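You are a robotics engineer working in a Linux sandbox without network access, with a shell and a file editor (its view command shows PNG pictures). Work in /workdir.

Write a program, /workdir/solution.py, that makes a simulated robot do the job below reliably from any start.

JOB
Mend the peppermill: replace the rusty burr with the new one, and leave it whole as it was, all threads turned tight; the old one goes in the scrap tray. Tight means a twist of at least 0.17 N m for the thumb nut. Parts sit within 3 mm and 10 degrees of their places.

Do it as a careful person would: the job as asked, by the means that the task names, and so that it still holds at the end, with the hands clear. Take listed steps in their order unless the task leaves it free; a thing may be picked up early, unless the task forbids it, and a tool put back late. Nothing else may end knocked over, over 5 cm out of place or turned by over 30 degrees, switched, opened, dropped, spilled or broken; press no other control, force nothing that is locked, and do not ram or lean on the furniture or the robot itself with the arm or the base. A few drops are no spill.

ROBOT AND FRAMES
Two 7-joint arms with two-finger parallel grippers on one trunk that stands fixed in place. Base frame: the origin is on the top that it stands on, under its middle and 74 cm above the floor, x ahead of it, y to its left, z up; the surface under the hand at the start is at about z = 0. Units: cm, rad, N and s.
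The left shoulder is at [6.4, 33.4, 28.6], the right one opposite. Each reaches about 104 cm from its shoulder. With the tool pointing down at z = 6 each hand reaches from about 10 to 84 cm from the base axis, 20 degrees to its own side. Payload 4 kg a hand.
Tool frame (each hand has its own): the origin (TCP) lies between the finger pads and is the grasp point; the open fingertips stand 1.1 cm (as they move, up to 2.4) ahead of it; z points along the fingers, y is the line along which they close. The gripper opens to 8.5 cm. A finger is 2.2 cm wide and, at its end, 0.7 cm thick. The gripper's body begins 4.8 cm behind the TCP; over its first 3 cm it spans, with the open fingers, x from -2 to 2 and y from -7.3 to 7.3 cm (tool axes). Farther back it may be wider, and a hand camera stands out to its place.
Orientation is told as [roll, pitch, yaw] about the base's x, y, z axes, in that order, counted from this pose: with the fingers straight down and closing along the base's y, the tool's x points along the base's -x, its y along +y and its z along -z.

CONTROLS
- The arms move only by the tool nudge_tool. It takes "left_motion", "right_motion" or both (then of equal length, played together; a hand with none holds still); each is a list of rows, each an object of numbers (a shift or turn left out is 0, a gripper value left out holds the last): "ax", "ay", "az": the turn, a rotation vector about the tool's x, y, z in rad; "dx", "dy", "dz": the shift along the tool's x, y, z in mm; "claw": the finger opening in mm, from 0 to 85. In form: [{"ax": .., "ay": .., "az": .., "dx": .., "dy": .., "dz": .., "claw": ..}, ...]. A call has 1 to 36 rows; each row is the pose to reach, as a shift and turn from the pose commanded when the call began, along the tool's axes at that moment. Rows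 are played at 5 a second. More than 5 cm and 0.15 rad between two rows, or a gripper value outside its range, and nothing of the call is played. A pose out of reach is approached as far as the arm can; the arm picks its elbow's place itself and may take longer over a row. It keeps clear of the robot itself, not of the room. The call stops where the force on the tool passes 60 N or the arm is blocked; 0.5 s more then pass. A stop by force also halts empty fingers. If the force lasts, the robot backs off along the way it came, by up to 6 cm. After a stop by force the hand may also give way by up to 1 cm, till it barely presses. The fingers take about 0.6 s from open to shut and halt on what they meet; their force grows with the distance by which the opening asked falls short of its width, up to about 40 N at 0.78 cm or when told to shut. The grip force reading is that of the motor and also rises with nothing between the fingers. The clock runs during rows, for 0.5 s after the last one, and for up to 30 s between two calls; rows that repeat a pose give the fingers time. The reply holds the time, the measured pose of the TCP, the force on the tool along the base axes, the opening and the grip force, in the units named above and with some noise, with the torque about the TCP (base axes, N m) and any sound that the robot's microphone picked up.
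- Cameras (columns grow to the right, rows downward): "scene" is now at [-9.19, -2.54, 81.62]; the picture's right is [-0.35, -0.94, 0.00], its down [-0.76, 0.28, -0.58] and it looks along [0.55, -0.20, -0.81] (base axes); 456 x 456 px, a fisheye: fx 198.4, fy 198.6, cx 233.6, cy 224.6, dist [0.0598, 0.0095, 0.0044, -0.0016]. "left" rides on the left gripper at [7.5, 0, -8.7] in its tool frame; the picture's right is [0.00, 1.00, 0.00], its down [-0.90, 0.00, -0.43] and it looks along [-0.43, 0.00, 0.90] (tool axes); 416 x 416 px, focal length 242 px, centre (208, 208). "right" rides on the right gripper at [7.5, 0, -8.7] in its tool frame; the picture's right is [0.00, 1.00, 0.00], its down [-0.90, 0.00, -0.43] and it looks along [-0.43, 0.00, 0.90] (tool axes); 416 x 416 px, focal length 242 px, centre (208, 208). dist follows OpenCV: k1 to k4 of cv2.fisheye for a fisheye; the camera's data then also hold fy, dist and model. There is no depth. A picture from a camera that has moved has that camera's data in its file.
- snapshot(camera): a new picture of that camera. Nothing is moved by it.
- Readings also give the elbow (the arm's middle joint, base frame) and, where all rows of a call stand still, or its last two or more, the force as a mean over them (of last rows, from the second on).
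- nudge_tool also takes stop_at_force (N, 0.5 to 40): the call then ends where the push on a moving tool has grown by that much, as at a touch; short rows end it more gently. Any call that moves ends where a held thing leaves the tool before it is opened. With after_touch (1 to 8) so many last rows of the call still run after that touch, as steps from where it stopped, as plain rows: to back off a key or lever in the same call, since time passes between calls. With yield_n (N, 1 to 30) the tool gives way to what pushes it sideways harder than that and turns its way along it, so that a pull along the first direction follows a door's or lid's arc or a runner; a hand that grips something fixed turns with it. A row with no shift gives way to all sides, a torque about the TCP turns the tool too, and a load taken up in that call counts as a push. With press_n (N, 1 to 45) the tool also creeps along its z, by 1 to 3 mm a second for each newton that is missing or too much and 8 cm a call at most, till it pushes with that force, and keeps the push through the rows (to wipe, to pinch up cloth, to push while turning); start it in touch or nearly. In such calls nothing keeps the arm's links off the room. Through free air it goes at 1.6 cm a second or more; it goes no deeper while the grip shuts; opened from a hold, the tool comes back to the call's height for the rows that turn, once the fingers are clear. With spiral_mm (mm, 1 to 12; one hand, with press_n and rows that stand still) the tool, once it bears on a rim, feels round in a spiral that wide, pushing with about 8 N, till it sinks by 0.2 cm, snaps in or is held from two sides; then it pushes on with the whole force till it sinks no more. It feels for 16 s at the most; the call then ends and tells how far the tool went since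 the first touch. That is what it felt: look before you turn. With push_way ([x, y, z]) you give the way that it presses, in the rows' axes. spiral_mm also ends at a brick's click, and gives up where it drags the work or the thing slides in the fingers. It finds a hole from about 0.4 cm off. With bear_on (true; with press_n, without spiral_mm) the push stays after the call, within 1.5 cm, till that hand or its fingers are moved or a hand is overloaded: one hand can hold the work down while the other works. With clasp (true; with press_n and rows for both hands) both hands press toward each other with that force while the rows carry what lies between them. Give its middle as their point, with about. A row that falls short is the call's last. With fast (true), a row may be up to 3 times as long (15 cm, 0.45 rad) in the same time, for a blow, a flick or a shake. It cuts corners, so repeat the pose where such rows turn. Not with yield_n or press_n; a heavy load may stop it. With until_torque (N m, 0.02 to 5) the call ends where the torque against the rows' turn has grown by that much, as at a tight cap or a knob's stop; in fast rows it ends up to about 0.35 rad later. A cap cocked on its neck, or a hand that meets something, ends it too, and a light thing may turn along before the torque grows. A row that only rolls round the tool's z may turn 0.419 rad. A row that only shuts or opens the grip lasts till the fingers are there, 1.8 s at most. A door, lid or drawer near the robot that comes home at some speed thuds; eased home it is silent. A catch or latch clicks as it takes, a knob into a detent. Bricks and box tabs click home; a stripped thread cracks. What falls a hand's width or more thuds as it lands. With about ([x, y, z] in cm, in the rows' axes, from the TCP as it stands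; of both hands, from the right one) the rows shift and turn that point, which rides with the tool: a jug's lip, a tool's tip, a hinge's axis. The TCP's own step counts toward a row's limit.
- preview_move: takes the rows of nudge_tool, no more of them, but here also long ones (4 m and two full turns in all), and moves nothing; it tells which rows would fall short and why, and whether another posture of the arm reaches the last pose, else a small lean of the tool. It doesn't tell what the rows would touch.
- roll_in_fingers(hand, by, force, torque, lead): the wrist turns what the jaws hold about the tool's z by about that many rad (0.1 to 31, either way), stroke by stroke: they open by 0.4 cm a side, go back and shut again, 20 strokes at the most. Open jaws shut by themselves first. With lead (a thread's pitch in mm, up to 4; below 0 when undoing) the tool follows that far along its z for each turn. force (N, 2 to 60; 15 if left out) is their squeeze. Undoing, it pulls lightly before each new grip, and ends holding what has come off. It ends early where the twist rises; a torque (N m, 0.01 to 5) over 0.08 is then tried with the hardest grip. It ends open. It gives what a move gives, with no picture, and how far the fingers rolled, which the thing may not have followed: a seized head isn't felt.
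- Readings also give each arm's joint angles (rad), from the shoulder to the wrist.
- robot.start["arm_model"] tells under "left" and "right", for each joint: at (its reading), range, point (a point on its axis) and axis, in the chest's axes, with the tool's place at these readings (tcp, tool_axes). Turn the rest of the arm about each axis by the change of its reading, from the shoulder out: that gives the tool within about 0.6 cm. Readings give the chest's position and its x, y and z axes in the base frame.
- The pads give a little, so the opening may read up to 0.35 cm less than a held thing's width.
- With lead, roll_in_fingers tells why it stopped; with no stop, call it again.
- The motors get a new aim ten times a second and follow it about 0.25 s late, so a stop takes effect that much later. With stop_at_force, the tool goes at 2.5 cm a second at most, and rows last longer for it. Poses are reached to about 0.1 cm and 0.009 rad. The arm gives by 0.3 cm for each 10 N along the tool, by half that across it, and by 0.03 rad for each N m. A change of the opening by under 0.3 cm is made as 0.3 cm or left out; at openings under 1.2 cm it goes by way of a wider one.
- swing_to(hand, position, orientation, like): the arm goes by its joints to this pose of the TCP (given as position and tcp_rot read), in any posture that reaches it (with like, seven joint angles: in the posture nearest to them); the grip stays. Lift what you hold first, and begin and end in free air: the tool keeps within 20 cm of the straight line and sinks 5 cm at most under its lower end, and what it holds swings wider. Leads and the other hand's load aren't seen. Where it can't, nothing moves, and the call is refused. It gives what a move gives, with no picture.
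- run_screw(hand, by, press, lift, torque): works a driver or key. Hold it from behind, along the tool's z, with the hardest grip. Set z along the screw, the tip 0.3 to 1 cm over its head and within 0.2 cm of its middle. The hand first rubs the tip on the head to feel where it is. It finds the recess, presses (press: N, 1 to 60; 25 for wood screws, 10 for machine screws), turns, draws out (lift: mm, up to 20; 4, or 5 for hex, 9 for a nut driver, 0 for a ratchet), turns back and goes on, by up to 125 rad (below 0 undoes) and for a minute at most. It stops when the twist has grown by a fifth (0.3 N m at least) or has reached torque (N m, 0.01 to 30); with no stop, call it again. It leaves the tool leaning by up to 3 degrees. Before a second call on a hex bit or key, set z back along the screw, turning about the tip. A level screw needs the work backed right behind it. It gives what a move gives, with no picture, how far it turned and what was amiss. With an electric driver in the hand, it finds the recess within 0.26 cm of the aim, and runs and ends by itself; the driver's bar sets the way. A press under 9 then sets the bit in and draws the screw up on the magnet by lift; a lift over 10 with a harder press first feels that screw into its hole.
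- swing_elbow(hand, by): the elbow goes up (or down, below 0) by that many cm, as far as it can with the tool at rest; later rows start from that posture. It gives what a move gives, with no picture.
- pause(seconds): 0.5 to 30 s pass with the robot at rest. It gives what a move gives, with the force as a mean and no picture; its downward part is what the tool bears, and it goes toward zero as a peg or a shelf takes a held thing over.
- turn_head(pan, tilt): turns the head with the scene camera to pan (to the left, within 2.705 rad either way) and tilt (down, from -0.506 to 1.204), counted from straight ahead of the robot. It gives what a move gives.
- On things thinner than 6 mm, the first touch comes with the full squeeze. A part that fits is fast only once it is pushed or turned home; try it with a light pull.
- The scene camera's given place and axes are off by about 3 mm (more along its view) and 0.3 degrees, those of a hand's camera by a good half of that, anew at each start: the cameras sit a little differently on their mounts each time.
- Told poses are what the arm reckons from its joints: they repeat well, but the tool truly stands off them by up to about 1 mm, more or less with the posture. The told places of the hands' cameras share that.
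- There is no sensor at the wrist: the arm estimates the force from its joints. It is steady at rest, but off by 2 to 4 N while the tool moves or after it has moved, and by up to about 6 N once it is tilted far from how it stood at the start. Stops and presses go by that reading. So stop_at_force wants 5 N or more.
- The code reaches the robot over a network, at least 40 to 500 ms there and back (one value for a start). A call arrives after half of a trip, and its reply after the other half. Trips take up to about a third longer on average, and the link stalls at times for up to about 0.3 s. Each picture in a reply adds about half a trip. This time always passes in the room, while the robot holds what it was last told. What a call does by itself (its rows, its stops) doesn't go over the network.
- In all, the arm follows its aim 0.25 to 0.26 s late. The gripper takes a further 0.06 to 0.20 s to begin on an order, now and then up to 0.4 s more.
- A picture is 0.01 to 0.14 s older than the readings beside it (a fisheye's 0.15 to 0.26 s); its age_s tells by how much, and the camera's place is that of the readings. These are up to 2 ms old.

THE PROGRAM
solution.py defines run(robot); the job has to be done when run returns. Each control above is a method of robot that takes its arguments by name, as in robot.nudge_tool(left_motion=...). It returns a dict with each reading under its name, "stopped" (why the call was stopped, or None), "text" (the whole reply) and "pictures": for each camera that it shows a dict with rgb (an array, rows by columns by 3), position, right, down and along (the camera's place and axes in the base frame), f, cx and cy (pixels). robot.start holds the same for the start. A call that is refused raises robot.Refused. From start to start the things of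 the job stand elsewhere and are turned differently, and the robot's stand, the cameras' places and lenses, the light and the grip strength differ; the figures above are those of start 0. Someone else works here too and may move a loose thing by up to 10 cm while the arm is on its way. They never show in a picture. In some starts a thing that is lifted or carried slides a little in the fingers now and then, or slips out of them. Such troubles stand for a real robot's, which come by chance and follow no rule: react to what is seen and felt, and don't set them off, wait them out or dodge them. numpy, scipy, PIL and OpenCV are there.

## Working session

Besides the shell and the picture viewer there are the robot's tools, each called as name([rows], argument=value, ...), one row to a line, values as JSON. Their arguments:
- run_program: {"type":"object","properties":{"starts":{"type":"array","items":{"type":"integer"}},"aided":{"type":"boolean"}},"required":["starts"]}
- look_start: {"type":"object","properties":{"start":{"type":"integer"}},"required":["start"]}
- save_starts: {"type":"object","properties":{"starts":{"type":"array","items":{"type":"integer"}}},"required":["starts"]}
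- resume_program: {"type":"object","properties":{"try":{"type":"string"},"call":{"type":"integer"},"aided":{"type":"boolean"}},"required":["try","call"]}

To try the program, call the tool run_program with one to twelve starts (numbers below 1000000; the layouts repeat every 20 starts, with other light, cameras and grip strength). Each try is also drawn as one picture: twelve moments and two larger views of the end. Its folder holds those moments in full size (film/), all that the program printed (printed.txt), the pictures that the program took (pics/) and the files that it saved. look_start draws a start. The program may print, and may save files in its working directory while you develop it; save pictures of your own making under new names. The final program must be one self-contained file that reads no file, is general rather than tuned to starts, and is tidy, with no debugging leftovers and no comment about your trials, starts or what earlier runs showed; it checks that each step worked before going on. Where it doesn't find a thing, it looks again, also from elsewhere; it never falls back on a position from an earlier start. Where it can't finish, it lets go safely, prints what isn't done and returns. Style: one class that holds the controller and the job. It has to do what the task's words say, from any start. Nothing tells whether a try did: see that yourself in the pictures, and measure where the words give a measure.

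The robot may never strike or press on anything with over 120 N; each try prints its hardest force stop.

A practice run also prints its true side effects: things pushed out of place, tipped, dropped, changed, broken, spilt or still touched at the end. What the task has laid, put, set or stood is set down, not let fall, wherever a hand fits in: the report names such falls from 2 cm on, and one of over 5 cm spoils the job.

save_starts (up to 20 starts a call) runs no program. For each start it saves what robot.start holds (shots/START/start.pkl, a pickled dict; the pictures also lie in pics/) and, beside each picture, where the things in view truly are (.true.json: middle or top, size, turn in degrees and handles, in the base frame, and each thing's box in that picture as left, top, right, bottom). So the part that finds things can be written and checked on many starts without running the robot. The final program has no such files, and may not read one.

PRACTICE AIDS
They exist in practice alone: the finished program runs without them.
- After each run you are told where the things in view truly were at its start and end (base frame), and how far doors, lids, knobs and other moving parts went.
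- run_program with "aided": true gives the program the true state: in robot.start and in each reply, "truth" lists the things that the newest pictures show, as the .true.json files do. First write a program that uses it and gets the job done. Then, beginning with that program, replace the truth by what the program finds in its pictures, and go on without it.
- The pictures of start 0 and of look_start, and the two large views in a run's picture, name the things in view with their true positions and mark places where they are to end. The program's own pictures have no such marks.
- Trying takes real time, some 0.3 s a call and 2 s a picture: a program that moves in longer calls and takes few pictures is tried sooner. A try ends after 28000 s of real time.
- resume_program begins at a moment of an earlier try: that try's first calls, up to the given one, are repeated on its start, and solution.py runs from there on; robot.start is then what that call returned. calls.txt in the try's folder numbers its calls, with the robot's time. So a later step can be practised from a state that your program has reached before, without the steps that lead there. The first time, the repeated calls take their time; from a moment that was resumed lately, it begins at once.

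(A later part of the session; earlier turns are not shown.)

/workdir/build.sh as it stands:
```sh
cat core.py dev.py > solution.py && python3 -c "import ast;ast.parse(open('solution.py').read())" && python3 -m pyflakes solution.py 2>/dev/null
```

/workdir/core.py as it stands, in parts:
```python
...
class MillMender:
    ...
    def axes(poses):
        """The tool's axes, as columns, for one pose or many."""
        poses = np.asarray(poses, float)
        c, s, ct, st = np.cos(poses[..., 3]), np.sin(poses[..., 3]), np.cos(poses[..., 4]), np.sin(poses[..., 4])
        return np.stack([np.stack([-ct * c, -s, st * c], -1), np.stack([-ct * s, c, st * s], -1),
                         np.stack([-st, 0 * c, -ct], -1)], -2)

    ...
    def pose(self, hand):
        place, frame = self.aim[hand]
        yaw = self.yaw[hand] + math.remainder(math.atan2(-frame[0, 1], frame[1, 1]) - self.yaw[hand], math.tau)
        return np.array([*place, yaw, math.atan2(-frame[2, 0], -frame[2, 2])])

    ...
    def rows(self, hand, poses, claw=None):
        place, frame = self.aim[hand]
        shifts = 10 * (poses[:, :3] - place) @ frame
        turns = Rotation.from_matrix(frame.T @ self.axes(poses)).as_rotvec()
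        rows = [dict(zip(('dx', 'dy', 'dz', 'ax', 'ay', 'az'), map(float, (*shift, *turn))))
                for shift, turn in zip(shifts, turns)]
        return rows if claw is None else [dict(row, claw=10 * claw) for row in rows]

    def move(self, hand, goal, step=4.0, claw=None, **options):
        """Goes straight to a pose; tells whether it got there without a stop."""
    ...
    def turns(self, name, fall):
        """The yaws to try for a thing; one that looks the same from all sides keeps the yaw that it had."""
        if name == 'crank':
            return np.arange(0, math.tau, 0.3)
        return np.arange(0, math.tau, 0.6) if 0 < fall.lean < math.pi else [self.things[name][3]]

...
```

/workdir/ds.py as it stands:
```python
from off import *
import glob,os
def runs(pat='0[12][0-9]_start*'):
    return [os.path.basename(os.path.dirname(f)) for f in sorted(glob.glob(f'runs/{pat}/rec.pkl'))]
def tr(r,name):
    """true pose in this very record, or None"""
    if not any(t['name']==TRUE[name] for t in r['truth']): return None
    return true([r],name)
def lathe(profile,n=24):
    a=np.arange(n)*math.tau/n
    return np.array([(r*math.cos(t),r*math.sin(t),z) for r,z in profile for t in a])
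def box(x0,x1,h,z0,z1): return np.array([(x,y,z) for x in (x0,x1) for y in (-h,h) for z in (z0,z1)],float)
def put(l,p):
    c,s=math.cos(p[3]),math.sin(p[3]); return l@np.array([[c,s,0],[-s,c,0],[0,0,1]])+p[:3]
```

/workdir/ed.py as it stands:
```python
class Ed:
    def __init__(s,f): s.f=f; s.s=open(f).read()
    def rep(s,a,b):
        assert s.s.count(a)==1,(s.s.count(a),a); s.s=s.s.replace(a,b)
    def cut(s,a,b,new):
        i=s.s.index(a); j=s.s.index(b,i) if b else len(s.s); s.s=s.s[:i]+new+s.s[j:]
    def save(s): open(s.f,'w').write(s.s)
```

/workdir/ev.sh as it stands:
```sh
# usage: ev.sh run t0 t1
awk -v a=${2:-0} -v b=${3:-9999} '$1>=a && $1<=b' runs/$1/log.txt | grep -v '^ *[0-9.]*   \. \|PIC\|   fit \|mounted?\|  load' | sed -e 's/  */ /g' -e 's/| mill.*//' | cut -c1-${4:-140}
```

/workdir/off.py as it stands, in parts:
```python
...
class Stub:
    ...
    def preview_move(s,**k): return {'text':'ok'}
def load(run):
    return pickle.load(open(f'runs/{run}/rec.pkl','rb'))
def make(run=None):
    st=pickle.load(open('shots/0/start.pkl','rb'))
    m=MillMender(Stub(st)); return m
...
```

```bash
cd /workdir && awk '$1>=470 && $1<=632' runs/058_start412/log.txt | grep '   \. ' | sed -e 's/  */ /g' | sed -e 's/ F \[[^]]*\]//' -e 's/{[^}]*}//' -e 's/\[in hand.*//' | cut -c1-150 | awk 'NR<=30 || NR%12==0' | head -45; grep -h "joint angles" <<< "" ; python3 - <<'E'
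import pickle
st=pickle.load(open('shots/0/start.pkl','rb'))
print([j['range'] for j in st['arm_model']['left']['joints']] if 'joints' in st['arm_model']['left'] else st['arm_model']['left'].keys())
E
```

```text
 470.9 . nudge l [62.32, 35.37, 25.56] [0.0, -0.002, 3.14] w 5.4 q [-0.1, 0.7, -0.2, 1.1, 0.1, 1.4, -0.0] e [31.0, 37.0, 62.0] 
 472.9 . nudge l [54.82, 36.06, 25.69] [0.0, -0.005, 2.354] w 5.4 q [-0.3, 0.5, -0.4, 1.4, 0.2, 1.3, 0.7] e [25.0, 40.0, 66.0] 
 474.1 . nudge l [54.73, 36.0, 24.19] [0.002, -0.005, 2.346] w 5.4 q [-0.3, 0.5, -0.4, 1.4, 0.2, 1.2, 0.7] e [25.0, 40.0, 65.0] 
 478.2 . nudge l  [54.81, 36.06, 17.95] [0.0, -0.003, 2.346] w 5.4 q [-0.3, 0.6, -0.4, 1.5, 0.2, 1.1, 0.7] e [28.0, 41.0, 64.0] 16 (left hand): TOUCH 
 479.4 . nudge l [54.71, 36.01, 17.94] [0.0, -0.003, 2.346] w 7.45 q [-0.3, 0.6, -0.4, 1.5, 0.2, 1.1, 0.7] e [28.0, 40.0, 64.0] 
 481.0 . nudge l [54.71, 36.02, 24.09] [-0.002, -0.003, 2.347] w 7.45 q [-0.3, 0.5, -0.4, 1.4, 0.2, 1.2, 0.7] e [25.0, 40.0, 65.0] 
 482.4 . nudge l [54.76, 35.99, 27.09] [0.0, -0.003, 2.346] w 8.51 q [-0.3, 0.5, -0.4, 1.4, 0.2, 1.3, 0.7] e [24.0, 40.0, 66.0] 
 484.4 . nudge l [61.92, 44.93, 27.06] [0.003, 0.0, 1.957] w 8.51 q [-0.4, 0.7, -0.5, 1.0, 0.3, 1.5, 1.2] e [31.0, 45.0, 61.0] 
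 486.2 . nudge l [69.05, 53.91, 10.15] [0.004, 0.001, 1.562] w 8.51 q [-0.5, 1.1, -0.5, 0.8, 0.4, 1.3, 1.7] e [39.0, 50.0, 48.0] 
 487.8 . nudge l [68.99, 54.02, 6.85] [0.002, 0.0, 1.564] w 3.57 q [-0.5, 1.1, -0.5, 0.8, 0.4, 1.3, 1.7] e [39.0, 51.0, 47.0] 
 490.4 . nudge l  [68.94, 54.01, 2.46] [0.002, 0.0, 1.564] w 3.57 q [-0.5, 1.2, -0.4, 0.9, 0.4, 1.2, 1.7] e [40.0, 51.0, 45.0] 
 491.6 . nudge l [68.93, 54.01, 2.46] [0.002, 0.0, 1.564] w 1.94 q [-0.5, 1.2, -0.4, 0.9, 0.4, 1.2, 1.7] e [40.0, 51.0, 45.0] 
 493.2 . nudge l [68.99, 54.01, 6.41] [0.002, 0.0, 1.564] w 1.94 q [-0.5, 1.1, -0.5, 0.8, 0.4, 1.3, 1.7] e [39.0, 51.0, 47.0] 
 496.7 . nudge l [68.88, 41.93, 6.41] [0.002, -0.003, 1.564] w 1.94 q [-0.3, 1.1, -0.5, 1.0, 0.4, 1.2, 1.5] e [40.0, 45.0, 50.0] 
 497.7 . nudge l [68.84, 41.83, 5.36] [0.002, -0.002, 1.564] w 1.94 q [-0.3, 1.1, -0.5, 1.0, 0.4, 1.1, 1.5] e [40.0, 45.0, 49.0] 
 500.8 . nudge l  [68.88, 41.9, 2.45] [0.002, 0.0, 1.563] w 1.94 q [-0.3, 1.1, -0.4, 1.0, 0.4, 1.1, 1.5] e [41.0, 46.0, 48.0] 12 (left hand): TOUCH 
 501.8 . nudge l [68.88, 41.9, 2.44] [0.002, 0.0, 1.563] w 3.65 q [-0.3, 1.1, -0.4, 1.0, 0.4, 1.1, 1.5] e [41.0, 46.0, 48.0] 
 503.0 . nudge l [68.91, 41.88, 6.9] [0.002, 0.0, 1.563] w 3.65 q [-0.3, 1.0, -0.5, 1.0, 0.4, 1.2, 1.5] e [40.0, 45.0, 50.0] 
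 504.3 . nudge l [68.87, 41.86, 9.91] [0.005, 0.0, 1.564] w 8.51 q [-0.3, 1.0, -0.5, 1.0, 0.4, 1.2, 1.5] e [39.0, 45.0, 51.0] 
 507.8 . nudge l [68.8, 41.84, 10.19] [0.005, 0.0, 1.573] w 8.51 q [-0.3, 1.0, -0.5, 1.0, 0.4, 1.2, 1.5] e [39.0, 45.0, 51.0] 
 509.3 . nudge l [68.84, 41.89, 6.88] [0.003, 0.0, 1.573] w 3.69 q [-0.3, 1.0, -0.5, 1.0, 0.4, 1.2, 1.5] e [40.0, 45.0, 50.0] 
 511.9 . nudge l  [68.79, 41.86, 2.46] [0.003, 0.0, 1.571] w 3.69 q [-0.3, 1.1, -0.4, 1.0, 0.4, 1.1, 1.5] e [41.0, 45.0, 48.0] 
 513.1 . nudge l [68.8, 41.87, 2.5] [0.003, 0.0, 1.573] w 1.94 q [-0.3, 1.1, -0.4, 1.0, 0.4, 1.1, 1.5] e [41.0, 45.0, 48.0] 
 514.7 . nudge l [68.83, 41.9, 6.46] [0.003, 0.0, 1.571] w 1.94 q [-0.3, 1.0, -0.4, 1.0, 0.4, 1.2, 1.5] e [40.0, 45.0, 50.0] 
 515.9 . nudge l [68.84, 41.89, 6.48] [0.003, 0.0, 1.571] w 1.94 q [-0.3, 1.0, -0.4, 1.0, 0.4, 1.2, 1.5] e [40.0, 45.0, 50.0] 
 516.9 . nudge l [68.81, 41.87, 5.01] [0.002, -0.002, 1.571] w 1.94 q [-0.3, 1.1, -0.4, 1.0, 0.4, 1.1, 1.5] e [41.0, 45.0, 49.0] 
 519.7 . nudge l  [68.85, 41.89, 2.49] [0.003, 0.0, 1.571] w 1.94 q [-0.3, 1.1, -0.4, 1.0, 0.4, 1.1, 1.5] e [41.0, 45.0, 48.0] 11 (left hand): TOUCH 
 520.7 . nudge l [68.85, 41.89, 2.48] [0.003, 0.0, 1.571] w 3.65 q [-0.3, 1.1, -0.4, 1.0, 0.4, 1.1, 1.5] e [41.0, 45.0, 48.0] 
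 522.2 . nudge l [68.83, 41.89, 7.23] [0.003, 0.0, 1.571] w 3.65 q [-0.3, 1.0, -0.4, 1.0, 0.4, 1.2, 1.5] e [40.0, 45.0, 50.0] 
 523.5 . nudge l [68.87, 41.85, 10.22] [0.003, 0.0, 1.571] w 8.47 q [-0.3, 1.0, -0.5, 1.0, 0.4, 1.2, 1.5] e [39.0, 45.0, 51.0] 
 535.7 . nudge l [68.8, 41.88, 6.46] [0.004, 0.0, 1.571] w 1.94 q [-0.3, 1.0, -0.4, 1.0, 0.4, 1.2, 1.5] e [40.0, 45.0, 50.0] 
 556.3 . nudge l [68.83, 41.8, 5.2] [0.002, -0.002, 1.571] w 1.94 q [-0.3, 1.1, -0.4, 1.0, 0.4, 1.1, 1.5] e [41.0, 45.0, 50.0] 
 576.0 . nudge l [68.91, 41.86, 5.15] [0.0, -0.006, 1.564] w 1.94 q [-0.3, 1.1, -0.4, 1.0, 0.4, 1.1, 1.5] e [41.0, 45.0, 50.0] 
 598.7 . nudge l  [68.9, 41.88, 2.47] [0.005, -0.004, 1.565] w 1.94 q [-0.3, 1.1, -0.4, 1.0, 0.4, 1.1, 1.5] e [41.0, 45.0, 48.0] 11 (left hand): TOUCH
 618.7 . nudge l [68.85, 41.87, 2.5] [0.0, 0.001, 1.566] w 3.65 q [-0.3, 1.1, -0.4, 1.0, 0.4, 1.1, 1.5] e [41.0, 45.0, 48.0] 
dict_keys(['at', 'range', 'point', 'axis', 'slides', 'tcp', 'tool_axes'])
```

```bash
cd /workdir && cat > solution.py <<'E'
import math
def run(robot):
    print(robot.start['arm_model']['left']['range'], robot.start['left_joint angles'])
    T=math.tau
    for rows in ([-1,-2,-3],[-1,-2,-3,-4],[-1,-2,-3,T-4],[-1.05,-2.1,-math.pi],[-1.05,-2.1,math.pi],[-1.05,-2.1,T-3.3],[-1.2,-2.4,T-3.6,T-4.8],[-1.2,-2.4,-3.6,-4.8],[-1.5,-3,-4.5,-6],[1,2],[-1.2,-2.4,-3.6,-4.8,-3.6,-2.4]):
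        try:
            r=robot.preview_move(left_motion=[{'az':a} for a in rows])['text'][:170]
        except robot.Refused as e:
            r='REFUSED '+str(e)[:200]
        print([round(a,2) for a in rows], r)
E
```

```text
(no output)
```

run_program(starts=[0], aided=true)

```text
start 0: the program ran to its end; ended at 3 s after 11 calls; force stops 0; side effects: none; picture: runs/059_start0/film.png
truly, at the start (base frame, cm): new burr middle [63.1, -22.2, 1.4], turned 57.0 degrees; mill barrel middle [50.0, -21.0, 12.0], turned 0.0 degrees; domed cover middle [50.0, -21.0, 16.9], turned 0.0 degrees; mill crank middle [53.7, -21.0, 20.4], turned 0.0 degrees; thumb nut middle [50.0, -21.0, 20.8], turned 0.0 degrees; mill scrap top [82.2, -15.2, 0.4], turned 19.0 degrees; leaflet middle [30.4, 6.5, 13.3], turned -8.0 degrees
truly, at the end (base frame, cm): new burr middle [63.1, -22.2, 1.4], turned 57.0 degrees; mill barrel middle [50.0, -21.0, 12.0], turned 0.0 degrees; domed cover middle [50.0, -21.0, 16.9], turned 0.0 degrees; mill crank middle [53.7, -21.0, 20.4], turned 0.0 degrees; thumb nut middle [50.0, -21.0, 20.8], turned 0.0 degrees; mill scrap top [82.2, -15.2, 0.4], turned 19.0 degrees; leaflet middle [30.4, 6.5, 13.3], turned -8.0 degrees
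[[-3.05433, 3.05433], [-2.19911, 2.19911], [-3.05433, 3.05433], [0.03491, 2.53073], [-3.05433, 3.05433], [-2.04204, 2.04204], [-3.05433, 3.05433]] [0.81, 0.351, 0.056, 0.908, -0.019, 1.883, 2.379]
[-1, -2, -3] every row is in reach
[-1, -2, -3, -4] every row is in reach
[-1, -2, -3, 2.28] left hand would fall short: row 4 (row 4: joint 6, 7 at its end (1 is at the shoulder); short by 0.2 cm and 1.047 rad; another posture of the arm reaches the last pose)
[-1.05, -2.1, -3.14] every row is in reach
[-1.05, -2.1, 3.14] left hand would fall short: row 3 (row 3: joint 6, 7 at its end (1 is at the shoulder); short by 0.1 cm and 1.937 rad; another posture of the arm reaches the last pose)
[-1.05, -2.1, 2.98] left hand would fall short: row 3 (row 3: joint 6, 7 at its end (1 is at the shoulder); short by 0.1 cm and 1.763 rad; another posture of the arm reaches the last pose)
[-1.2, -2.4, 2.68, 1.48] left hand would fall short: row 3, 4 (row 3: joint 6, 7 at its end (1 is at the shoulder); short by 0.1 cm and 1.466 rad; another posture of the arm reaches the last pose
[-1.2, -2.4, -3.6, -4.8] every row is in reach
[-1.5, -3, -4.5, -6] left hand would fall short: row 4 (row 4: joint 6, 7 at its end (1 is at the shoulder); short by 0.2 cm and 0.052 rad; another posture of the arm reaches the last pose)
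[1, 2] left hand would fall short: row 2 (row 2: joint 6, 7 at its end (1 is at the shoulder); short by 0.1 cm and 0.785 rad; another posture of the arm reaches the last pose)
[-1.2, -2.4, -3.6, -4.8, -3.6, -2.4] every row is in reach
```

```bash
cd /workdir && python3 - <<'E'
from ed import Ed
e=Ed('core.py')
e.rep('''        turns = Rotation.from_matrix(frame.T @ self.axes(poses)).as_rotvec()
''','''        turns = Rotation.from_matrix(frame.T @ self.axes(poses)).as_rotvec()
        # A turn of more than half a circle has to go on the way that it began.
        for before, turn in zip(turns, turns[1:]):
            axis = turn / max(np.linalg.norm(turn), 1e-9)
            turn += axis * math.tau * round((before - turn) @ axis / math.tau)
''')
e.save()
E
python3 - <<'E'
from off import *
m=make()
p=m.pose('left'); print(p)
for tilt in (0,0.55):
    P=np.array([p+[0,0,0,a,tilt*min(a,3)/3] for a in (1,2,3,math.pi,4,5,5.6,4.4,3,1.5)])
    print(np.round([[r['ax'],r['ay'],r['az']] for r in m.rows('left',P)],2).tolist())
E
sed -n '/def in_reach/,/def solids/p' core.py; sh build.sh
```

```text
[ 3.756e+01  1.690e+00  4.677e+01 -2.000e-03 -0.000e+00]
[[0.0, 0.0, -1.0], [-0.0, -0.0, -2.0], [-0.0, -0.0, -3.0], [0.0, 0.0, -3.14], [0.0, 0.0, -4.0], [0.0, 0.0, -5.0], [0.0, 0.0, -5.6], [0.0, 0.0, -4.4], [-0.0, -0.0, -3.0], [0.0, 0.0, -1.5]]
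[[-0.09, -0.17, -1.0], [-0.37, -0.24, -1.97], [-0.82, -0.06, -2.89], [-0.85, 0.0, -3.02], [-1.07, 0.49, -3.79], [-1.25, 1.67, -4.43], [-1.17, 3.29, -4.14], [-1.16, 0.84, -4.1], [-0.82, -0.06, -2.89], [-0.21, -0.22, -1.49]]
    def in_reach(self, hand, way):
        """Asks the robot whether the arm can follow these poses from where it is."""
        way = np.array([self.pose(hand), *way])
        legs = [np.linspace(a, b, 2 + int(abs(b[3] - a[3]) / 1.5))[1:]
                for a, b in zip(way, way[1:]) if not np.allclose(a, b)]
        if not legs:
            return True
        try:
            reply = self.robot.preview_move(**{hand + '_motion': self.rows(hand, np.vstack(legs))})
        except self.robot.Refused:
            return False
        self.log('   preview', reply['text'][:170] if 'fall short' in reply['text'] else '')
        return 'fall short' not in reply['text']

    # ---------------------------------------------------------------- planning

    def solids(self, name):
```

run_program(starts=[602,603,607,609,613,617,618,600,605,619], aided=true)

```text
start 602: the program ran to its end; ended at 647 s after 322 calls; force stops 0; side effects: none; picture: runs/060_start602/film.png
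truly, at the start (base frame, cm): new burr middle [50.2, 50.6, 1.4], turned 23.0 degrees; mill barrel middle [55.0, 36.0, 12.0], turned 180.0 degrees; domed cover middle [55.0, 36.0, 16.9], turned 180.0 degrees; mill crank middle [51.3, 36.0, 20.4], turned 180.0 degrees; mill scrap top [38.1, 41.3, 0.4], turned -53.0 degrees; leaflet middle [29.0, 10.9, 13.3], turned 0.0 degrees; scrap tray middle [38.1, 41.3, 1.1], turned -53.0 degrees; white pizza box right lid wing middle [44.2, -10.4, 0.2], turned to 0.0 degrees (shut 90.0, open 0.0); meat pide middle [19.5, -7.5, 2.1], turned 2.0 degrees; pepper mill base middle [55.0, 36.0, 10.3], turned 180.0 degrees
truly, at the end (base frame, cm): mill barrel middle [55.1, 36.0, 12.0], turned 178.0 degrees; domed cover middle [55.1, 36.0, 16.9], turned -179.0 degrees; mill crank middle [51.4, 36.0, 20.3], turned 179.0 degrees; thumb nut middle [55.1, 36.0, 20.8], turned -159.0 degrees; rusty burr middle [38.0, 41.3, 1.8], turned 180.0 degrees; mill scrap top [38.1, 41.3, 0.4], turned -53.0 degrees; scrap tray middle [38.1, 41.3, 1.1], turned -53.0 degrees
truly, parts that move: white pizza box right lid wing turns from 90 (shut) to 0 (open) degrees: 0 at the start, 0 to 0 on the way, 0 at the end; white pizza box lid turns from 90 (shut) to 0 (open) degrees: 0 at the start, 0 to 0 on the way, 0 at the end; white pizza box lid flap turns from 90 (shut) to 0 (open) degrees: 0 at the start, 0 to 0 on the way, 0 at the end; white pizza box right back ear turns from 90 (shut) to 0 (open) degrees: 0 at the start, 0 to 0 on the way, 0 at the end; white pizza box back wall turns from 90 (shut) to 0 (open) degrees: -0 at the start, -0 to -0 on the way, -0 at the end; white pizza box left lid wing turns from 90 (shut) to 0 (open)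 degrees: 0 at the start, 0 to 0 on the way, 0 at the end; white pizza box left back ear turns from 90 (shut) to 0 (open) degrees: 0 at the start, 0 to 0 on the way, 0 at the end; white pizza box left side turns from 90 (shut) to 0 (open) degrees: 0 at the start, 0 to 0 on the way, 0 at the end
The mill has its new burr and is tight again; the rusty burr is in the scrap tray.
real 780 cpu 29 []

start 603: the program ran to its end; ended at 694 s after 318 calls; force stops 0; side effects: none; picture: runs/060_start603/film.png
truly, at the start (base frame, cm): new burr middle [23.4, 41.1, 1.4], turned -25.0 degrees; mill barrel middle [55.0, 36.0, 12.0], turned 180.0 degrees; domed cover middle [55.0, 36.0, 16.9], turned 180.0 degrees; mill crank middle [51.3, 36.0, 20.4], turned 180.0 degrees; thumb nut middle [55.0, 36.0, 20.8], turned -180.0 degrees; mill scrap top [37.0, 35.8, 0.4], turned -58.0 degrees; leaflet middle [29.0, 10.9, 13.3], turned 0.0 degrees; white pizza box right lid wing middle [44.2, -10.4, 0.2], turned to 0.0 degrees (shut 90.0, open 0.0); meat pide middle [19.5, -7.5, 2.1], turned 2.0 degrees
truly, at the end (base frame, cm): mill barrel middle [55.2, 36.0, 12.0], turned -180.0 degrees; domed cover middle [55.1, 36.0, 16.9], turned 180.0 degrees; mill crank middle [51.4, 36.0, 20.3], turned 179.0 degrees; thumb nut middle [55.1, 36.0, 20.8], turned -150.0 degrees; rusty burr middle [37.0, 35.7, 1.8], turned 157.0 degrees; mill scrap top [37.0, 35.8, 0.4], turned -58.0 degrees; scrap tray middle [37.0, 35.8, 1.1], turned -58.0 degrees
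truly, parts that move: white pizza box right lid wing turns from 90 (shut) to 0 (open) degrees: 0 at the start, 0 to 0 on the way, 0 at the end; white pizza box lid turns from 90 (shut) to 0 (open) degrees: 0 at the start, 0 to 0 on the way, 0 at the end; white pizza box lid flap turns from 90 (shut) to 0 (open) degrees: 0 at the start, 0 to 0 on the way, 0 at the end; white pizza box right back ear turns from 90 (shut) to 0 (open) degrees: 0 at the start, 0 to 0 on the way, 0 at the end; white pizza box back wall turns from 90 (shut) to 0 (open) degrees: -0 at the start, -0 to -0 on the way, -0 at the end; white pizza box left lid wing turns from 90 (shut) to 0 (open) degrees: 0 at the start, 0 to 0 on the way, 0 at the end; white pizza box left back ear turns from 90 (shut) to 0 (open) degrees: 0 at the start, 0 to 0 on the way, 0 at the end; white pizza box left side turns from 90 (shut) to 0 (open) degrees: 0 at the start, 0 to 0 on the way, 0 at the end
The mill has its new burr and is tight again; the rusty burr is in the scrap tray.
real 841 cpu 28 []

start 607: the program ran to its end; ended at 662 s after 324 calls; force stops 0; side effects: none; picture: runs/060_start607/film.png
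truly, at the start (base frame, cm): new burr middle [12.7, -7.5, 1.4], turned 166.0 degrees; mill barrel middle [14.0, 5.0, 12.0], turned -90.0 degrees; domed cover middle [14.0, 5.0, 16.9], turned -90.0 degrees; mill crank middle [14.0, 1.3, 20.4], turned -90.0 degrees; thumb nut middle [14.0, 5.0, 20.8], turned -90.0 degrees; mill scrap top [5.6, -18.4, 0.4], turned 85.0 degrees; leaflet middle [35.6, 31.0, 13.3], turned -101.0 degrees; leaflet middle [39.1, -21.0, 13.3], turned 90.0 degrees; pepper mill base middle [14.0, 5.0, 10.3], turned -90.0 degrees
truly, at the end (base frame, cm): new burr middle [14.0, 5.1, 10.1], turned -158.0 degrees; mill barrel middle [14.1, 5.1, 12.0], turned -92.0 degrees; domed cover middle [14.0, 5.1, 16.9], turned -90.0 degrees; mill crank middle [13.9, 1.3, 20.3], turned -91.0 degrees; thumb nut middle [14.0, 5.0, 20.8], turned -152.0 degrees; rusty burr middle [6.7, -18.3, 1.8], turned -156.0 degrees; mill scrap top [5.5, -18.4, 0.4], turned 85.0 degrees; leaflet middle [35.6, 31.0, 13.3], turned -101.0 degrees; leaflet middle [39.1, -21.0, 13.3], turned 90.0 degrees
truly, parts that move: white pizza box right side turns from 90 (shut) to 0 (open) degrees: 0 at the start, 0 to 0 on the way, 0 at the end; white pizza box right front ear turns from 90 (shut) to 0 (open) degrees: -0 at the start, -0 to -0 on the way, -0 at the end; white pizza box right back ear turns from 90 (shut) to 0 (open) degrees: 0 at the start, 0 to 0 on the way, 0 at the end; white pizza box front wall turns from 90 (shut) to 0 (open) degrees: -0 at the start, -0 to -0 on the way, -0 at the end; white pizza box wall top turns from 90 (shut) to 0 (open) degrees: -0 at the start, -0 to -0 on the way, -0 at the end; white pizza box inner wall turns from 90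 (shut) to 0 (open) degrees: 0 at the start, 0 to 0 on the way, 0 at the end
The mill has its new burr and is tight again; the rusty burr is in the scrap tray.
real 796 cpu 26 []

start 609: the program ran to its end; ended at 482 s after 250 calls; force stops 0; side effects: none; picture: runs/060_start609/film.png
truly, at the start (base frame, cm): new burr middle [22.3, 42.7, 1.4], turned -37.0 degrees; mill barrel middle [55.0, 36.0, 12.0], turned -180.0 degrees; domed cover middle [55.0, 36.0, 16.9], turned -180.0 degrees; mill crank middle [51.3, 36.0, 20.4], turned -180.0 degrees; thumb nut middle [55.0, 36.0, 20.8], turned -180.0 degrees; mill scrap top [31.4, 37.9, 0.4], turned -178.0 degrees; leaflet middle [29.0, 10.9, 13.3], turned 0.0 degrees; white pizza box right lid wing middle [44.2, -10.4, 0.2], turned to 0.0 degrees (shut 90.0, open 0.0); meat pide middle [19.5, -7.5, 2.1], turned 2.0 degrees; white pizza box right back ear middle [56.2, -9.4, 0.2], turned to 0.0 degrees (shut 90.0, open 0.0); spinach pide middle [19.5, -15.0, 2.1], turned -2.0 degrees; white pizza box lid flap middle [33.5, -21.0, 0.2], turned to 0.0 degrees (shut 90.0, open 0.0); baking board middle [19.5, -15.0, 0.6], turned 0.0 degrees; white pizza box lid middle [44.6, -21.0, 0.2], turned to 0.0 degrees (shut 90.0, open 0.0)
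truly, at the end (base frame, cm): mill barrel middle [54.9, 36.0, 12.0], turned -179.0 degrees; domed cover middle [54.9, 36.0, 16.9], turned 175.0 degrees; mill crank middle [52.1, 55.6, 1.9], turned 143.0 degrees; thumb nut middle [53.2, 50.4, 1.1], turned -154.0 degrees; rusty burr middle [31.3, 37.8, 1.8], turned 157.0 degrees; mill scrap top [31.4, 37.9, 0.4], turned -178.0 degrees; scrap tray middle [31.4, 37.9, 1.1], turned -178.0 degrees
truly, parts that move: white pizza box right lid wing turns from 90 (shut) to 0 (open) degrees: 0 at the start, 0 to 0 on the way, 0 at the end; white pizza box right back ear turns from 90 (shut) to 0 (open) degrees: 0 at the start, 0 to 0 on the way, 0 at the end; white pizza box lid flap turns from 90 (shut) to 0 (open) degrees: 0 at the start, 0 to 0 on the way, 0 at the end; white pizza box lid turns from 90 (shut) to 0 (open) degrees: 0 at the start, 0 to 0 on the way, 0 at the end; white pizza box back wall turns from 90 (shut) to 0 (open) degrees: -0 at the start, -0 to -0 on the way, -0 at the end; white pizza box left lid wing turns from 90 (shut) to 0 (open) degrees: 0 at the start, 0 to 0 on the way, 0 at the end; white pizza box left back ear turns from 90 (shut) to 0 (open) degrees: 0 at the start, 0 to 0 on the way, 0 at the end; white pizza box left side turns from 90 (shut) to 0 (open) degrees: 0 at the start, 0 to 0 on the way, 0 at the end
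Stopped: neither hand finds a way to move the crank.
Not done: crank to the mill, nut to the mill
real 530 cpu 31 ['search crank']

start 613: the program ran to its end; ended at 722 s after 379 calls; force stops 0; side effects: none; picture: runs/060_start613/film.png
truly, at the start (base frame, cm): new burr middle [40.7, 38.0, 1.4], turned 81.0 degrees; mill barrel middle [55.0, 36.0, 12.0], turned 180.0 degrees; domed cover middle [55.0, 36.0, 16.9], turned 180.0 degrees; mill crank middle [51.3, 36.0, 20.4], turned 180.0 degrees; mill scrap top [33.6, 52.3, 0.4], turned 108.0 degrees; leaflet middle [29.0, 10.9, 13.3], turned 0.0 degrees; scrap tray middle [33.6, 52.3, 1.1], turned 108.0 degrees; white pizza box right lid wing middle [44.2, -10.4, 0.2], turned to 0.0 degrees (shut 90.0, open 0.0); meat pide middle [19.5, -7.5, 2.1], turned 2.0 degrees; white pizza box right back ear middle [56.1, -9.5, 0.2], turned to 0.0 degrees (shut 90.0, open 0.0); spinach pide middle [19.5, -15.0, 2.1], turned -2.0 degrees; pepper mill base middle [55.0, 36.0, 10.3], turned 180.0 degrees; baking board middle [19.5, -15.0, 0.6], turned 0.0 degrees; white pizza box lid flap middle [33.4, -21.0, 0.2], turned to 0.0 degrees (shut 90.0, open 0.0)
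truly, at the end (base frame, cm): mill barrel middle [55.0, 36.0, 12.0], turned 176.0 degrees; domed cover middle [55.0, 36.0, 16.9], turned 180.0 degrees; mill crank middle [51.4, 36.1, 20.3], turned 179.0 degrees; thumb nut middle [55.1, 36.0, 20.8], turned -172.0 degrees; rusty burr middle [33.2, 52.3, 1.8], turned 135.0 degrees; mill scrap top [33.6, 52.3, 0.4], turned 108.0 degrees; scrap tray middle [33.6, 52.3, 1.1], turned 108.0 degrees
truly, parts that move: white pizza box right lid wing turns from 90 (shut) to 0 (open) degrees: 0 at the start, 0 to 0 on the way, 0 at the end; white pizza box right back ear turns from 90 (shut) to 0 (open) degrees: 0 at the start, 0 to 0 on the way, 0 at the end; white pizza box lid flap turns from 90 (shut) to 0 (open) degrees: 0 at the start, 0 to 0 on the way, 0 at the end; white pizza box lid turns from 90 (shut) to 0 (open) degrees: 0 at the start, 0 to 0 on the way, 0 at the end; white pizza box back wall turns from 90 (shut) to 0 (open) degrees: -0 at the start, -0 to -0 on the way, -0 at the end; white pizza box left lid wing turns from 90 (shut) to 0 (open) degrees: 0 at the start, 0 to 0 on the way, 0 at the end; white pizza box left back ear turns from 90 (shut) to 0 (open) degrees: 0 at the start, 0 to 0 on the way, 0 at the end; white pizza box left side turns from 90 (shut) to 0 (open) degrees: 0 at the start, 0 to 0 on the way, 0 at the end
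The mill has its new burr and is tight again; the rusty burr is in the scrap tray.
real 941 cpu 37 ['search new burr', 'search crank', 'search crank']

start 617: the program ran to its end; ended at 720 s after 389 calls; force stops 0; side effects: none; picture: runs/060_start617/film.png
truly, at the start (base frame, cm): new burr middle [2.8, 10.2, 1.4], turned -61.0 degrees; mill barrel middle [14.0, 5.0, 12.0], turned -90.0 degrees; domed cover middle [14.0, 5.0, 16.9], turned -90.0 degrees; mill crank middle [14.0, 1.3, 20.4], turned -90.0 degrees; thumb nut middle [14.0, 5.0, 20.8], turned -90.0 degrees; mill scrap top [10.4, -13.0, 0.4], turned -175.0 degrees; leaflet middle [41.2, 36.4, 13.3], turned -94.0 degrees; leaflet middle [39.1, -21.0, 13.3], turned 90.0 degrees
truly, at the end (base frame, cm): new burr middle [14.0, 5.1, 10.1], turned -31.0 degrees; mill barrel middle [14.1, 5.0, 12.0], turned -95.0 degrees; domed cover middle [14.0, 5.1, 16.9], turned -86.0 degrees; mill crank middle [13.9, 1.4, 20.3], turned -92.0 degrees; thumb nut middle [14.0, 5.0, 20.8], turned -170.0 degrees; rusty burr middle [10.3, -13.1, 1.8], turned -89.0 degrees; mill scrap top [10.4, -13.0, 0.4], turned -175.0 degrees; leaflet middle [41.2, 36.4, 13.3], turned -94.0 degrees; leaflet middle [39.1, -21.0, 13.3], turned 90.0 degrees
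truly, parts that move: white pizza box right front ear turns from 90 (shut) to 0 (open) degrees: -0 at the start, -0 to -0 on the way, -0 at the end; white pizza box right side turns from 90 (shut) to 0 (open) degrees: 0 at the start, 0 to 0 on the way, 0 at the end; white pizza box front wall turns from 90 (shut) to 0 (open) degrees: -0 at the start, -0 to -0 on the way, -0 at the end; white pizza box wall top turns from 90 (shut) to 0 (open) degrees: -0 at the start, -0 to -0 on the way, -0 at the end; white pizza box inner wall turns from 90 (shut) to 0 (open) degrees: 0 at the start, 0 to 0 on the way, 0 at the end; white pizza box right lid wing turns from 90 (shut) to 0 (open) degrees: 0 at the start, 0 to 0 on the way, 0 at the end; white pizza box right back ear turns from 90 (shut) to 0 (open) degrees: 0 at the start, 0 to 0 on the way, 0 at the end; white pizza box back wall turns from 90 (shut) to 0 (open) degrees: -0 at the start, -0 to -0 on the way, -0 at the end
The mill has its new burr and is tight again; the rusty burr is in the scrap tray.
real 926 cpu 32 ['search cover', 'search old burr']

start 618: the program ran to its end; ended at 673 s after 384 calls; force stops 0; side effects: none; picture: runs/060_start618/film.png
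truly, at the start (base frame, cm): new burr middle [2.5, -21.7, 1.4], turned -130.0 degrees; mill barrel middle [14.0, 5.0, 12.0], turned -90.0 degrees; domed cover middle [14.0, 5.0, 16.9], turned -90.0 degrees; mill crank middle [14.0, 1.3, 20.4], turned -90.0 degrees; thumb nut middle [14.0, 5.0, 20.8], turned -90.0 degrees; mill scrap top [19.8, -9.6, 0.4], turned -50.0 degrees; leaflet middle [37.2, 25.5, 13.3], turned -74.0 degrees; leaflet middle [39.1, -21.0, 13.3], turned 90.0 degrees; pepper mill base middle [14.0, 5.0, 10.3], turned -90.0 degrees; scrap tray middle [19.8, -9.6, 1.1], turned -50.0 degrees
truly, at the end (base frame, cm): new burr middle [14.0, 5.1, 10.1], turned -129.0 degrees; mill barrel middle [14.0, 5.2, 12.0], turned -91.0 degrees; domed cover middle [14.0, 5.1, 16.9], turned -95.0 degrees; mill crank middle [14.0, 1.4, 20.3], turned -91.0 degrees; thumb nut middle [14.0, 5.1, 20.8], turned -59.0 degrees; rusty burr middle [20.1, -9.5, 1.8], turned -180.0 degrees; mill scrap top [19.8, -9.6, 0.4], turned -50.0 degrees; leaflet middle [37.2, 25.5, 13.3], turned -74.0 degrees; leaflet middle [39.1, -21.0, 13.3], turned 90.0 degrees
truly, parts that move: white pizza box right back ear turns from 90 (shut) to 0 (open) degrees: 0 at the start, 0 to 0 on the way, 0 at the end; white pizza box front wall turns from 90 (shut) to 0 (open) degrees: -0 at the start, -0 to -0 on the way, -0 at the end; white pizza box wall top turns from 90 (shut) to 0 (open) degrees: -0 at the start, -0 to -0 on the way, -0 at the end; white pizza box inner wall turns from 90 (shut) to 0 (open) degrees: 0 at the start, 0 to 0 on the way, 0 at the end; white pizza box right front ear turns from 90 (shut) to 0 (open) degrees: -0 at the start, -0 to -0 on the way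, -0 at the end; white pizza box right side turns from 90 (shut) to 0 (open) degrees: 0 at the start, 0 to 0 on the way, 0 at the end; white pizza box right lid wing turns from 90 (shut) to 0 (open) degrees: 0 at the start, 0 to 0 on the way, 0 at the end
The mill has its new burr and is tight again; the rusty burr is in the scrap tray.
real 818 cpu 34 ['search cover']

start 600: the program ran to its end; ended at 598 s after 322 calls; force stops 0; side effects: none; picture: runs/060_start600/film.png
truly, at the start (base frame, cm): new burr middle [63.1, -22.2, 1.4], turned 57.0 degrees; mill barrel middle [50.0, -21.0, 12.0], turned 0.0 degrees; domed cover middle [50.0, -21.0, 16.9], turned 0.0 degrees; mill crank middle [53.7, -21.0, 20.4], turned 0.0 degrees; thumb nut middle [50.0, -21.0, 20.8], turned 0.0 degrees; mill scrap top [82.2, -15.2, 0.4], turned 19.0 degrees; leaflet middle [30.4, 6.5, 13.3], turned -8.0 degrees; pepper mill base middle [50.0, -21.0, 10.3], turned 0.0 degrees; leaflet middle [76.0, 4.1, 13.3], turned 180.0 degrees
truly, at the end (base frame, cm): mill barrel middle [50.0, -21.1, 12.0], turned 0.0 degrees; domed cover middle [50.0, -21.0, 16.9], turned 0.0 degrees; mill crank middle [53.7, -21.0, 20.3], turned -1.0 degrees; mill scrap top [82.3, -15.2, 0.4], turned 19.0 degrees; white pizza box left front ear middle [24.6, 47.5, 0.2], turned to -0.0 degrees (shut 90.0, open 0.0); white pizza box left side middle [36.8, 47.6, 0.2], turned to 0.0 degrees (shut 90.0, open 0.0); white pizza box front wall middle [24.8, 36.0, 0.2], turned to -0.0 degrees (shut 90.0, open 0.0); white pizza box middle [36.8, 36.0, 0.2], turned -90.0 degrees; white pizza box wall top middle [22.0, 36.0, 0.2], turned to -0.0 degrees (shut 90.0, open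 0.0); white pizza box inner wall middle [19.3, 36.0, 0.2], turned to 0.0 degrees (shut 90.0, open 0.0); white pizza box left back ear middle [48.9, 47.5, 0.2], turned to 0.0 degrees (shut 90.0, open 0.0)
truly, parts that move: white pizza box right back ear turns from 90 (shut) to 0 (open) degrees: 0 at the start, 0 to 0 on the way, 0 at the end; white pizza box right side turns from 90 (shut) to 0 (open) degrees: 0 at the start, 0 to 0 on the way, 0 at the end; white pizza box right lid wing turns from 90 (shut) to 0 (open) degrees: 0 at the start, 0 to 0 on the way, 0 at the end; white pizza box back wall turns from 90 (shut) to 0 (open) degrees: -0 at the start, -0 to -0 on the way, -0 at the end; white pizza box lid turns from 90 (shut) to 0 (open) degrees: 0 at the start, 0 to 0 on the way, 0 at the end; white pizza box left back ear turns from 90 (shut) to 0 (open) degrees: 0 at the start, 0 to 0 on the way, 0 at the end; white pizza box left lid wing turns from 90 (shut) to 0 (open) degrees: 0 at the start, 0 to 0 on the way, 0 at the end; white pizza box left side turns from 90 (shut) to 0 (open) degrees: 0 at the start, 0 to 0 on the way, 0 at the end
The mill has its new burr and is tight again; the rusty burr is in the scrap tray.
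real 719 cpu 27 []

start 605: the program ran to its end; ended at 742 s after 323 calls; force stops 0; side effects: none; picture: runs/060_start605/film.png
truly, at the start (base frame, cm): new burr middle [68.6, -7.9, 1.4], turned -82.0 degrees; mill barrel middle [55.0, -16.0, 12.0], turned 0.0 degrees; domed cover middle [55.0, -16.0, 16.9], turned 0.0 degrees; mill crank middle [58.7, -16.0, 20.4], turned 0.0 degrees; thumb nut middle [55.0, -16.0, 20.8], turned 0.0 degrees; mill scrap top [89.1, -12.9, 0.4], turned -29.0 degrees; leaflet middle [32.9, 5.7, 13.3], turned 6.0 degrees
truly, at the end (base frame, cm): mill barrel middle [55.0, -16.0, 12.0], turned 3.0 degrees; domed cover middle [55.1, -16.0, 16.9], turned -1.0 degrees; mill crank middle [58.7, -16.1, 20.3], turned -1.0 degrees; thumb nut middle [55.0, -16.0, 20.8], turned 105.0 degrees; mill scrap top [89.2, -12.8, 0.4], turned -29.0 degrees; white pizza box left front ear middle [29.6, 52.6, 0.2], turned to -0.0 degrees (shut 90.0, open 0.0); white pizza box front wall middle [29.8, 41.0, 0.2], turned to -0.0 degrees (shut 90.0, open 0.0); white pizza box wall top middle [27.0, 41.0, 0.2], turned to -0.0 degrees (shut 90.0, open 0.0); white pizza box inner wall middle [24.3, 41.0, 0.2], turned to 0.0 degrees (shut 90.0, open 0.0); white pizza box left side middle [41.8, 52.6, 0.2], turned to 0.0 degrees (shut 90.0, open 0.0); white pizza box middle [41.8, 41.0, 0.2], turned -90.0 degrees; white pizza box right front ear middle [29.6, 29.4, 0.2], turned to -0.0 degrees (shut 90.0, open 0.0)
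truly, parts that move: white pizza box right side turns from 90 (shut) to 0 (open) degrees: 0 at the start, 0 to 0 on the way, 0 at the end; white pizza box right back ear turns from 90 (shut) to 0 (open) degrees: 0 at the start, 0 to 0 on the way, 0 at the end; white pizza box right front ear turns from 90 (shut) to 0 (open) degrees: -0 at the start, -0 to -0 on the way, -0 at the end; white pizza box back wall turns from 90 (shut) to 0 (open) degrees: -0 at the start, -0 to -0 on the way, -0 at the end; white pizza box right lid wing turns from 90 (shut) to 0 (open) degrees: 0 at the start, 0 to 0 on the way, 0 at the end; white pizza box lid turns from 90 (shut) to 0 (open) degrees: 0 at the start, 0 to 0 on the way, 0 at the end; white pizza box left back ear turns from 90 (shut) to 0 (open) degrees: 0 at the start, 0 to 0 on the way, 0 at the end; white pizza box front wall turns from 90 (shut) to 0 (open) degrees: -0 at the start, -0 to -0 on the way, -0 at the end
The mill has its new burr and is tight again; the rusty burr is in the scrap tray.
real 904 cpu 26 []

start 619: the program ran to its end; ended at 694 s after 338 calls; force stops 0; side effects: none; picture: runs/060_start619/film.png
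truly, at the start (base frame, cm): new burr middle [71.8, -34.9, 1.4], turned -27.0 degrees; mill barrel middle [55.0, -16.0, 12.0], turned 0.0 degrees; domed cover middle [55.0, -16.0, 16.9], turned 0.0 degrees; mill crank middle [58.7, -16.0, 20.4], turned 0.0 degrees; thumb nut middle [55.0, -16.0, 20.8], turned 0.0 degrees; mill scrap top [74.1, -22.7, 0.4], turned -84.0 degrees; leaflet middle [32.8, 6.9, 13.3], turned -2.0 degrees
truly, at the end (base frame, cm): mill barrel middle [55.0, -16.1, 12.0], turned 4.0 degrees; domed cover middle [55.0, -16.1, 16.9], turned -1.0 degrees; mill crank middle [58.7, -16.1, 20.3], turned -2.0 degrees; mill scrap top [74.1, -22.7, 0.4], turned -84.0 degrees; white pizza box left front ear middle [29.6, 52.6, 0.2], turned to -0.0 degrees (shut 90.0, open 0.0); white pizza box front wall middle [29.8, 41.0, 0.2], turned to -0.0 degrees (shut 90.0, open 0.0); white pizza box wall top middle [27.0, 41.0, 0.2], turned to -0.0 degrees (shut 90.0, open 0.0); white pizza box inner wall middle [24.3, 41.0, 0.2], turned to 0.0 degrees (shut 90.0, open 0.0); white pizza box left side middle [41.8, 52.6, 0.2], turned to 0.0 degrees (shut 90.0, open 0.0); white pizza box middle [41.8, 41.0, 0.2], turned -90.0 degrees; white pizza box right front ear middle [29.6, 29.4, 0.2], turned to -0.0 degrees (shut 90.0, open 0.0)
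truly, parts that move: white pizza box right side turns from 90 (shut) to 0 (open) degrees: 0 at the start, 0 to 0 on the way, 0 at the end; white pizza box right back ear turns from 90 (shut) to 0 (open) degrees: 0 at the start, 0 to 0 on the way, 0 at the end; white pizza box right front ear turns from 90 (shut) to 0 (open) degrees: -0 at the start, -0 to -0 on the way, -0 at the end; white pizza box back wall turns from 90 (shut) to 0 (open) degrees: -0 at the start, -0 to -0 on the way, -0 at the end; white pizza box right lid wing turns from 90 (shut) to 0 (open) degrees: 0 at the start, 0 to 0 on the way, 0 at the end; white pizza box lid turns from 90 (shut) to 0 (open) degrees: 0 at the start, 0 to 0 on the way, 0 at the end; white pizza box left back ear turns from 90 (shut) to 0 (open) degrees: 0 at the start, 0 to 0 on the way, 0 at the end; white pizza box front wall turns from 90 (shut) to 0 (open) degrees: -0 at the start, -0 to -0 on the way, -0 at the end
The mill has its new burr and is tight again; the rusty burr is in the scrap tray.
real 924 cpu 27 []
```

```bash
cd /workdir && cp final_v3.py solution.py; sh ev.sh 060_start609 440 490 150 | grep -v preview | head -20; for s in 613 617 618; do grep -B3 " SEARCH " runs/060_start$s/log.txt | grep "SPOT\|LOST\|SEARCH\|SHIFTED" | sed 's/  */ /g' | cut -c1-120; grep "SEARCHED" runs/060_start$s/log.txt | sed 's/  */ /g' | cut -c1-120; done; python3 - <<'E'
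from rp import *
recs=load('060_start609')
ims=[r['picture']['rgb'] for r in recs[-4:]]
cv2.imwrite('m.png',np.hstack([cv2.resize(x,(330,330)) for x in ims])[...,::-1])
E
```

```text
 442.2 MOUNT cover -0.01
 446.8 SPOT cover True [54.94 36.05 15.4 3.14] err [0.04 0.05 0. 0. ] tilt 0 
 446.8 TRANSFER crank mill
 451.8 SPOT crank True [62.69 50.41 0. 2.34] err [-0.04 -0.06 0. -0.77] tilt 0 
 458.1 LOST crank
 461.0 SEARCH crank
 472.0 SEARCHED crank [55.14 53.43 0. 2.51] err [0.07 0.07 0. 0.64] tilt 0
 328.6 LOST new burr
 328.6 SEARCH new burr
 463.0 LOST crank
 465.6 SEARCH crank
 489.1 LOST crank
 489.1 SEARCH crank
 338.5 SEARCHED new burr [40.74 38.96 0. 3.46] err [-0.06 0.06 0. 0. ] tilt 0
 474.9 SEARCHED crank [72.66 39.18 0. 2.35] err [-0.07 0.01 0. -0.34] tilt 0
 500.1 SEARCHED crank [72.73 39.16 0. 2.36] err [-0.1 -0.01 0. 0.46] tilt 0
 249.4 LOST cover
 249.4 SEARCH cover
 312.0 SEARCH old burr
 278.0 SEARCHED cover [28.88 9.39 0. 3.88] err [-0.12 0.19 0. -0. ] tilt 0
 318.6 SEARCHED old burr [13.87 5.16 8.7 4.71] err [-0.23 0.06 0. 0. ] tilt 0
 412.7 LOST cover
 412.7 SEARCH cover
 440.6 SEARCHED cover [10.21 18.37 0. 2.41] err [-0.09 0.17 0. 0. ] tilt 0
```

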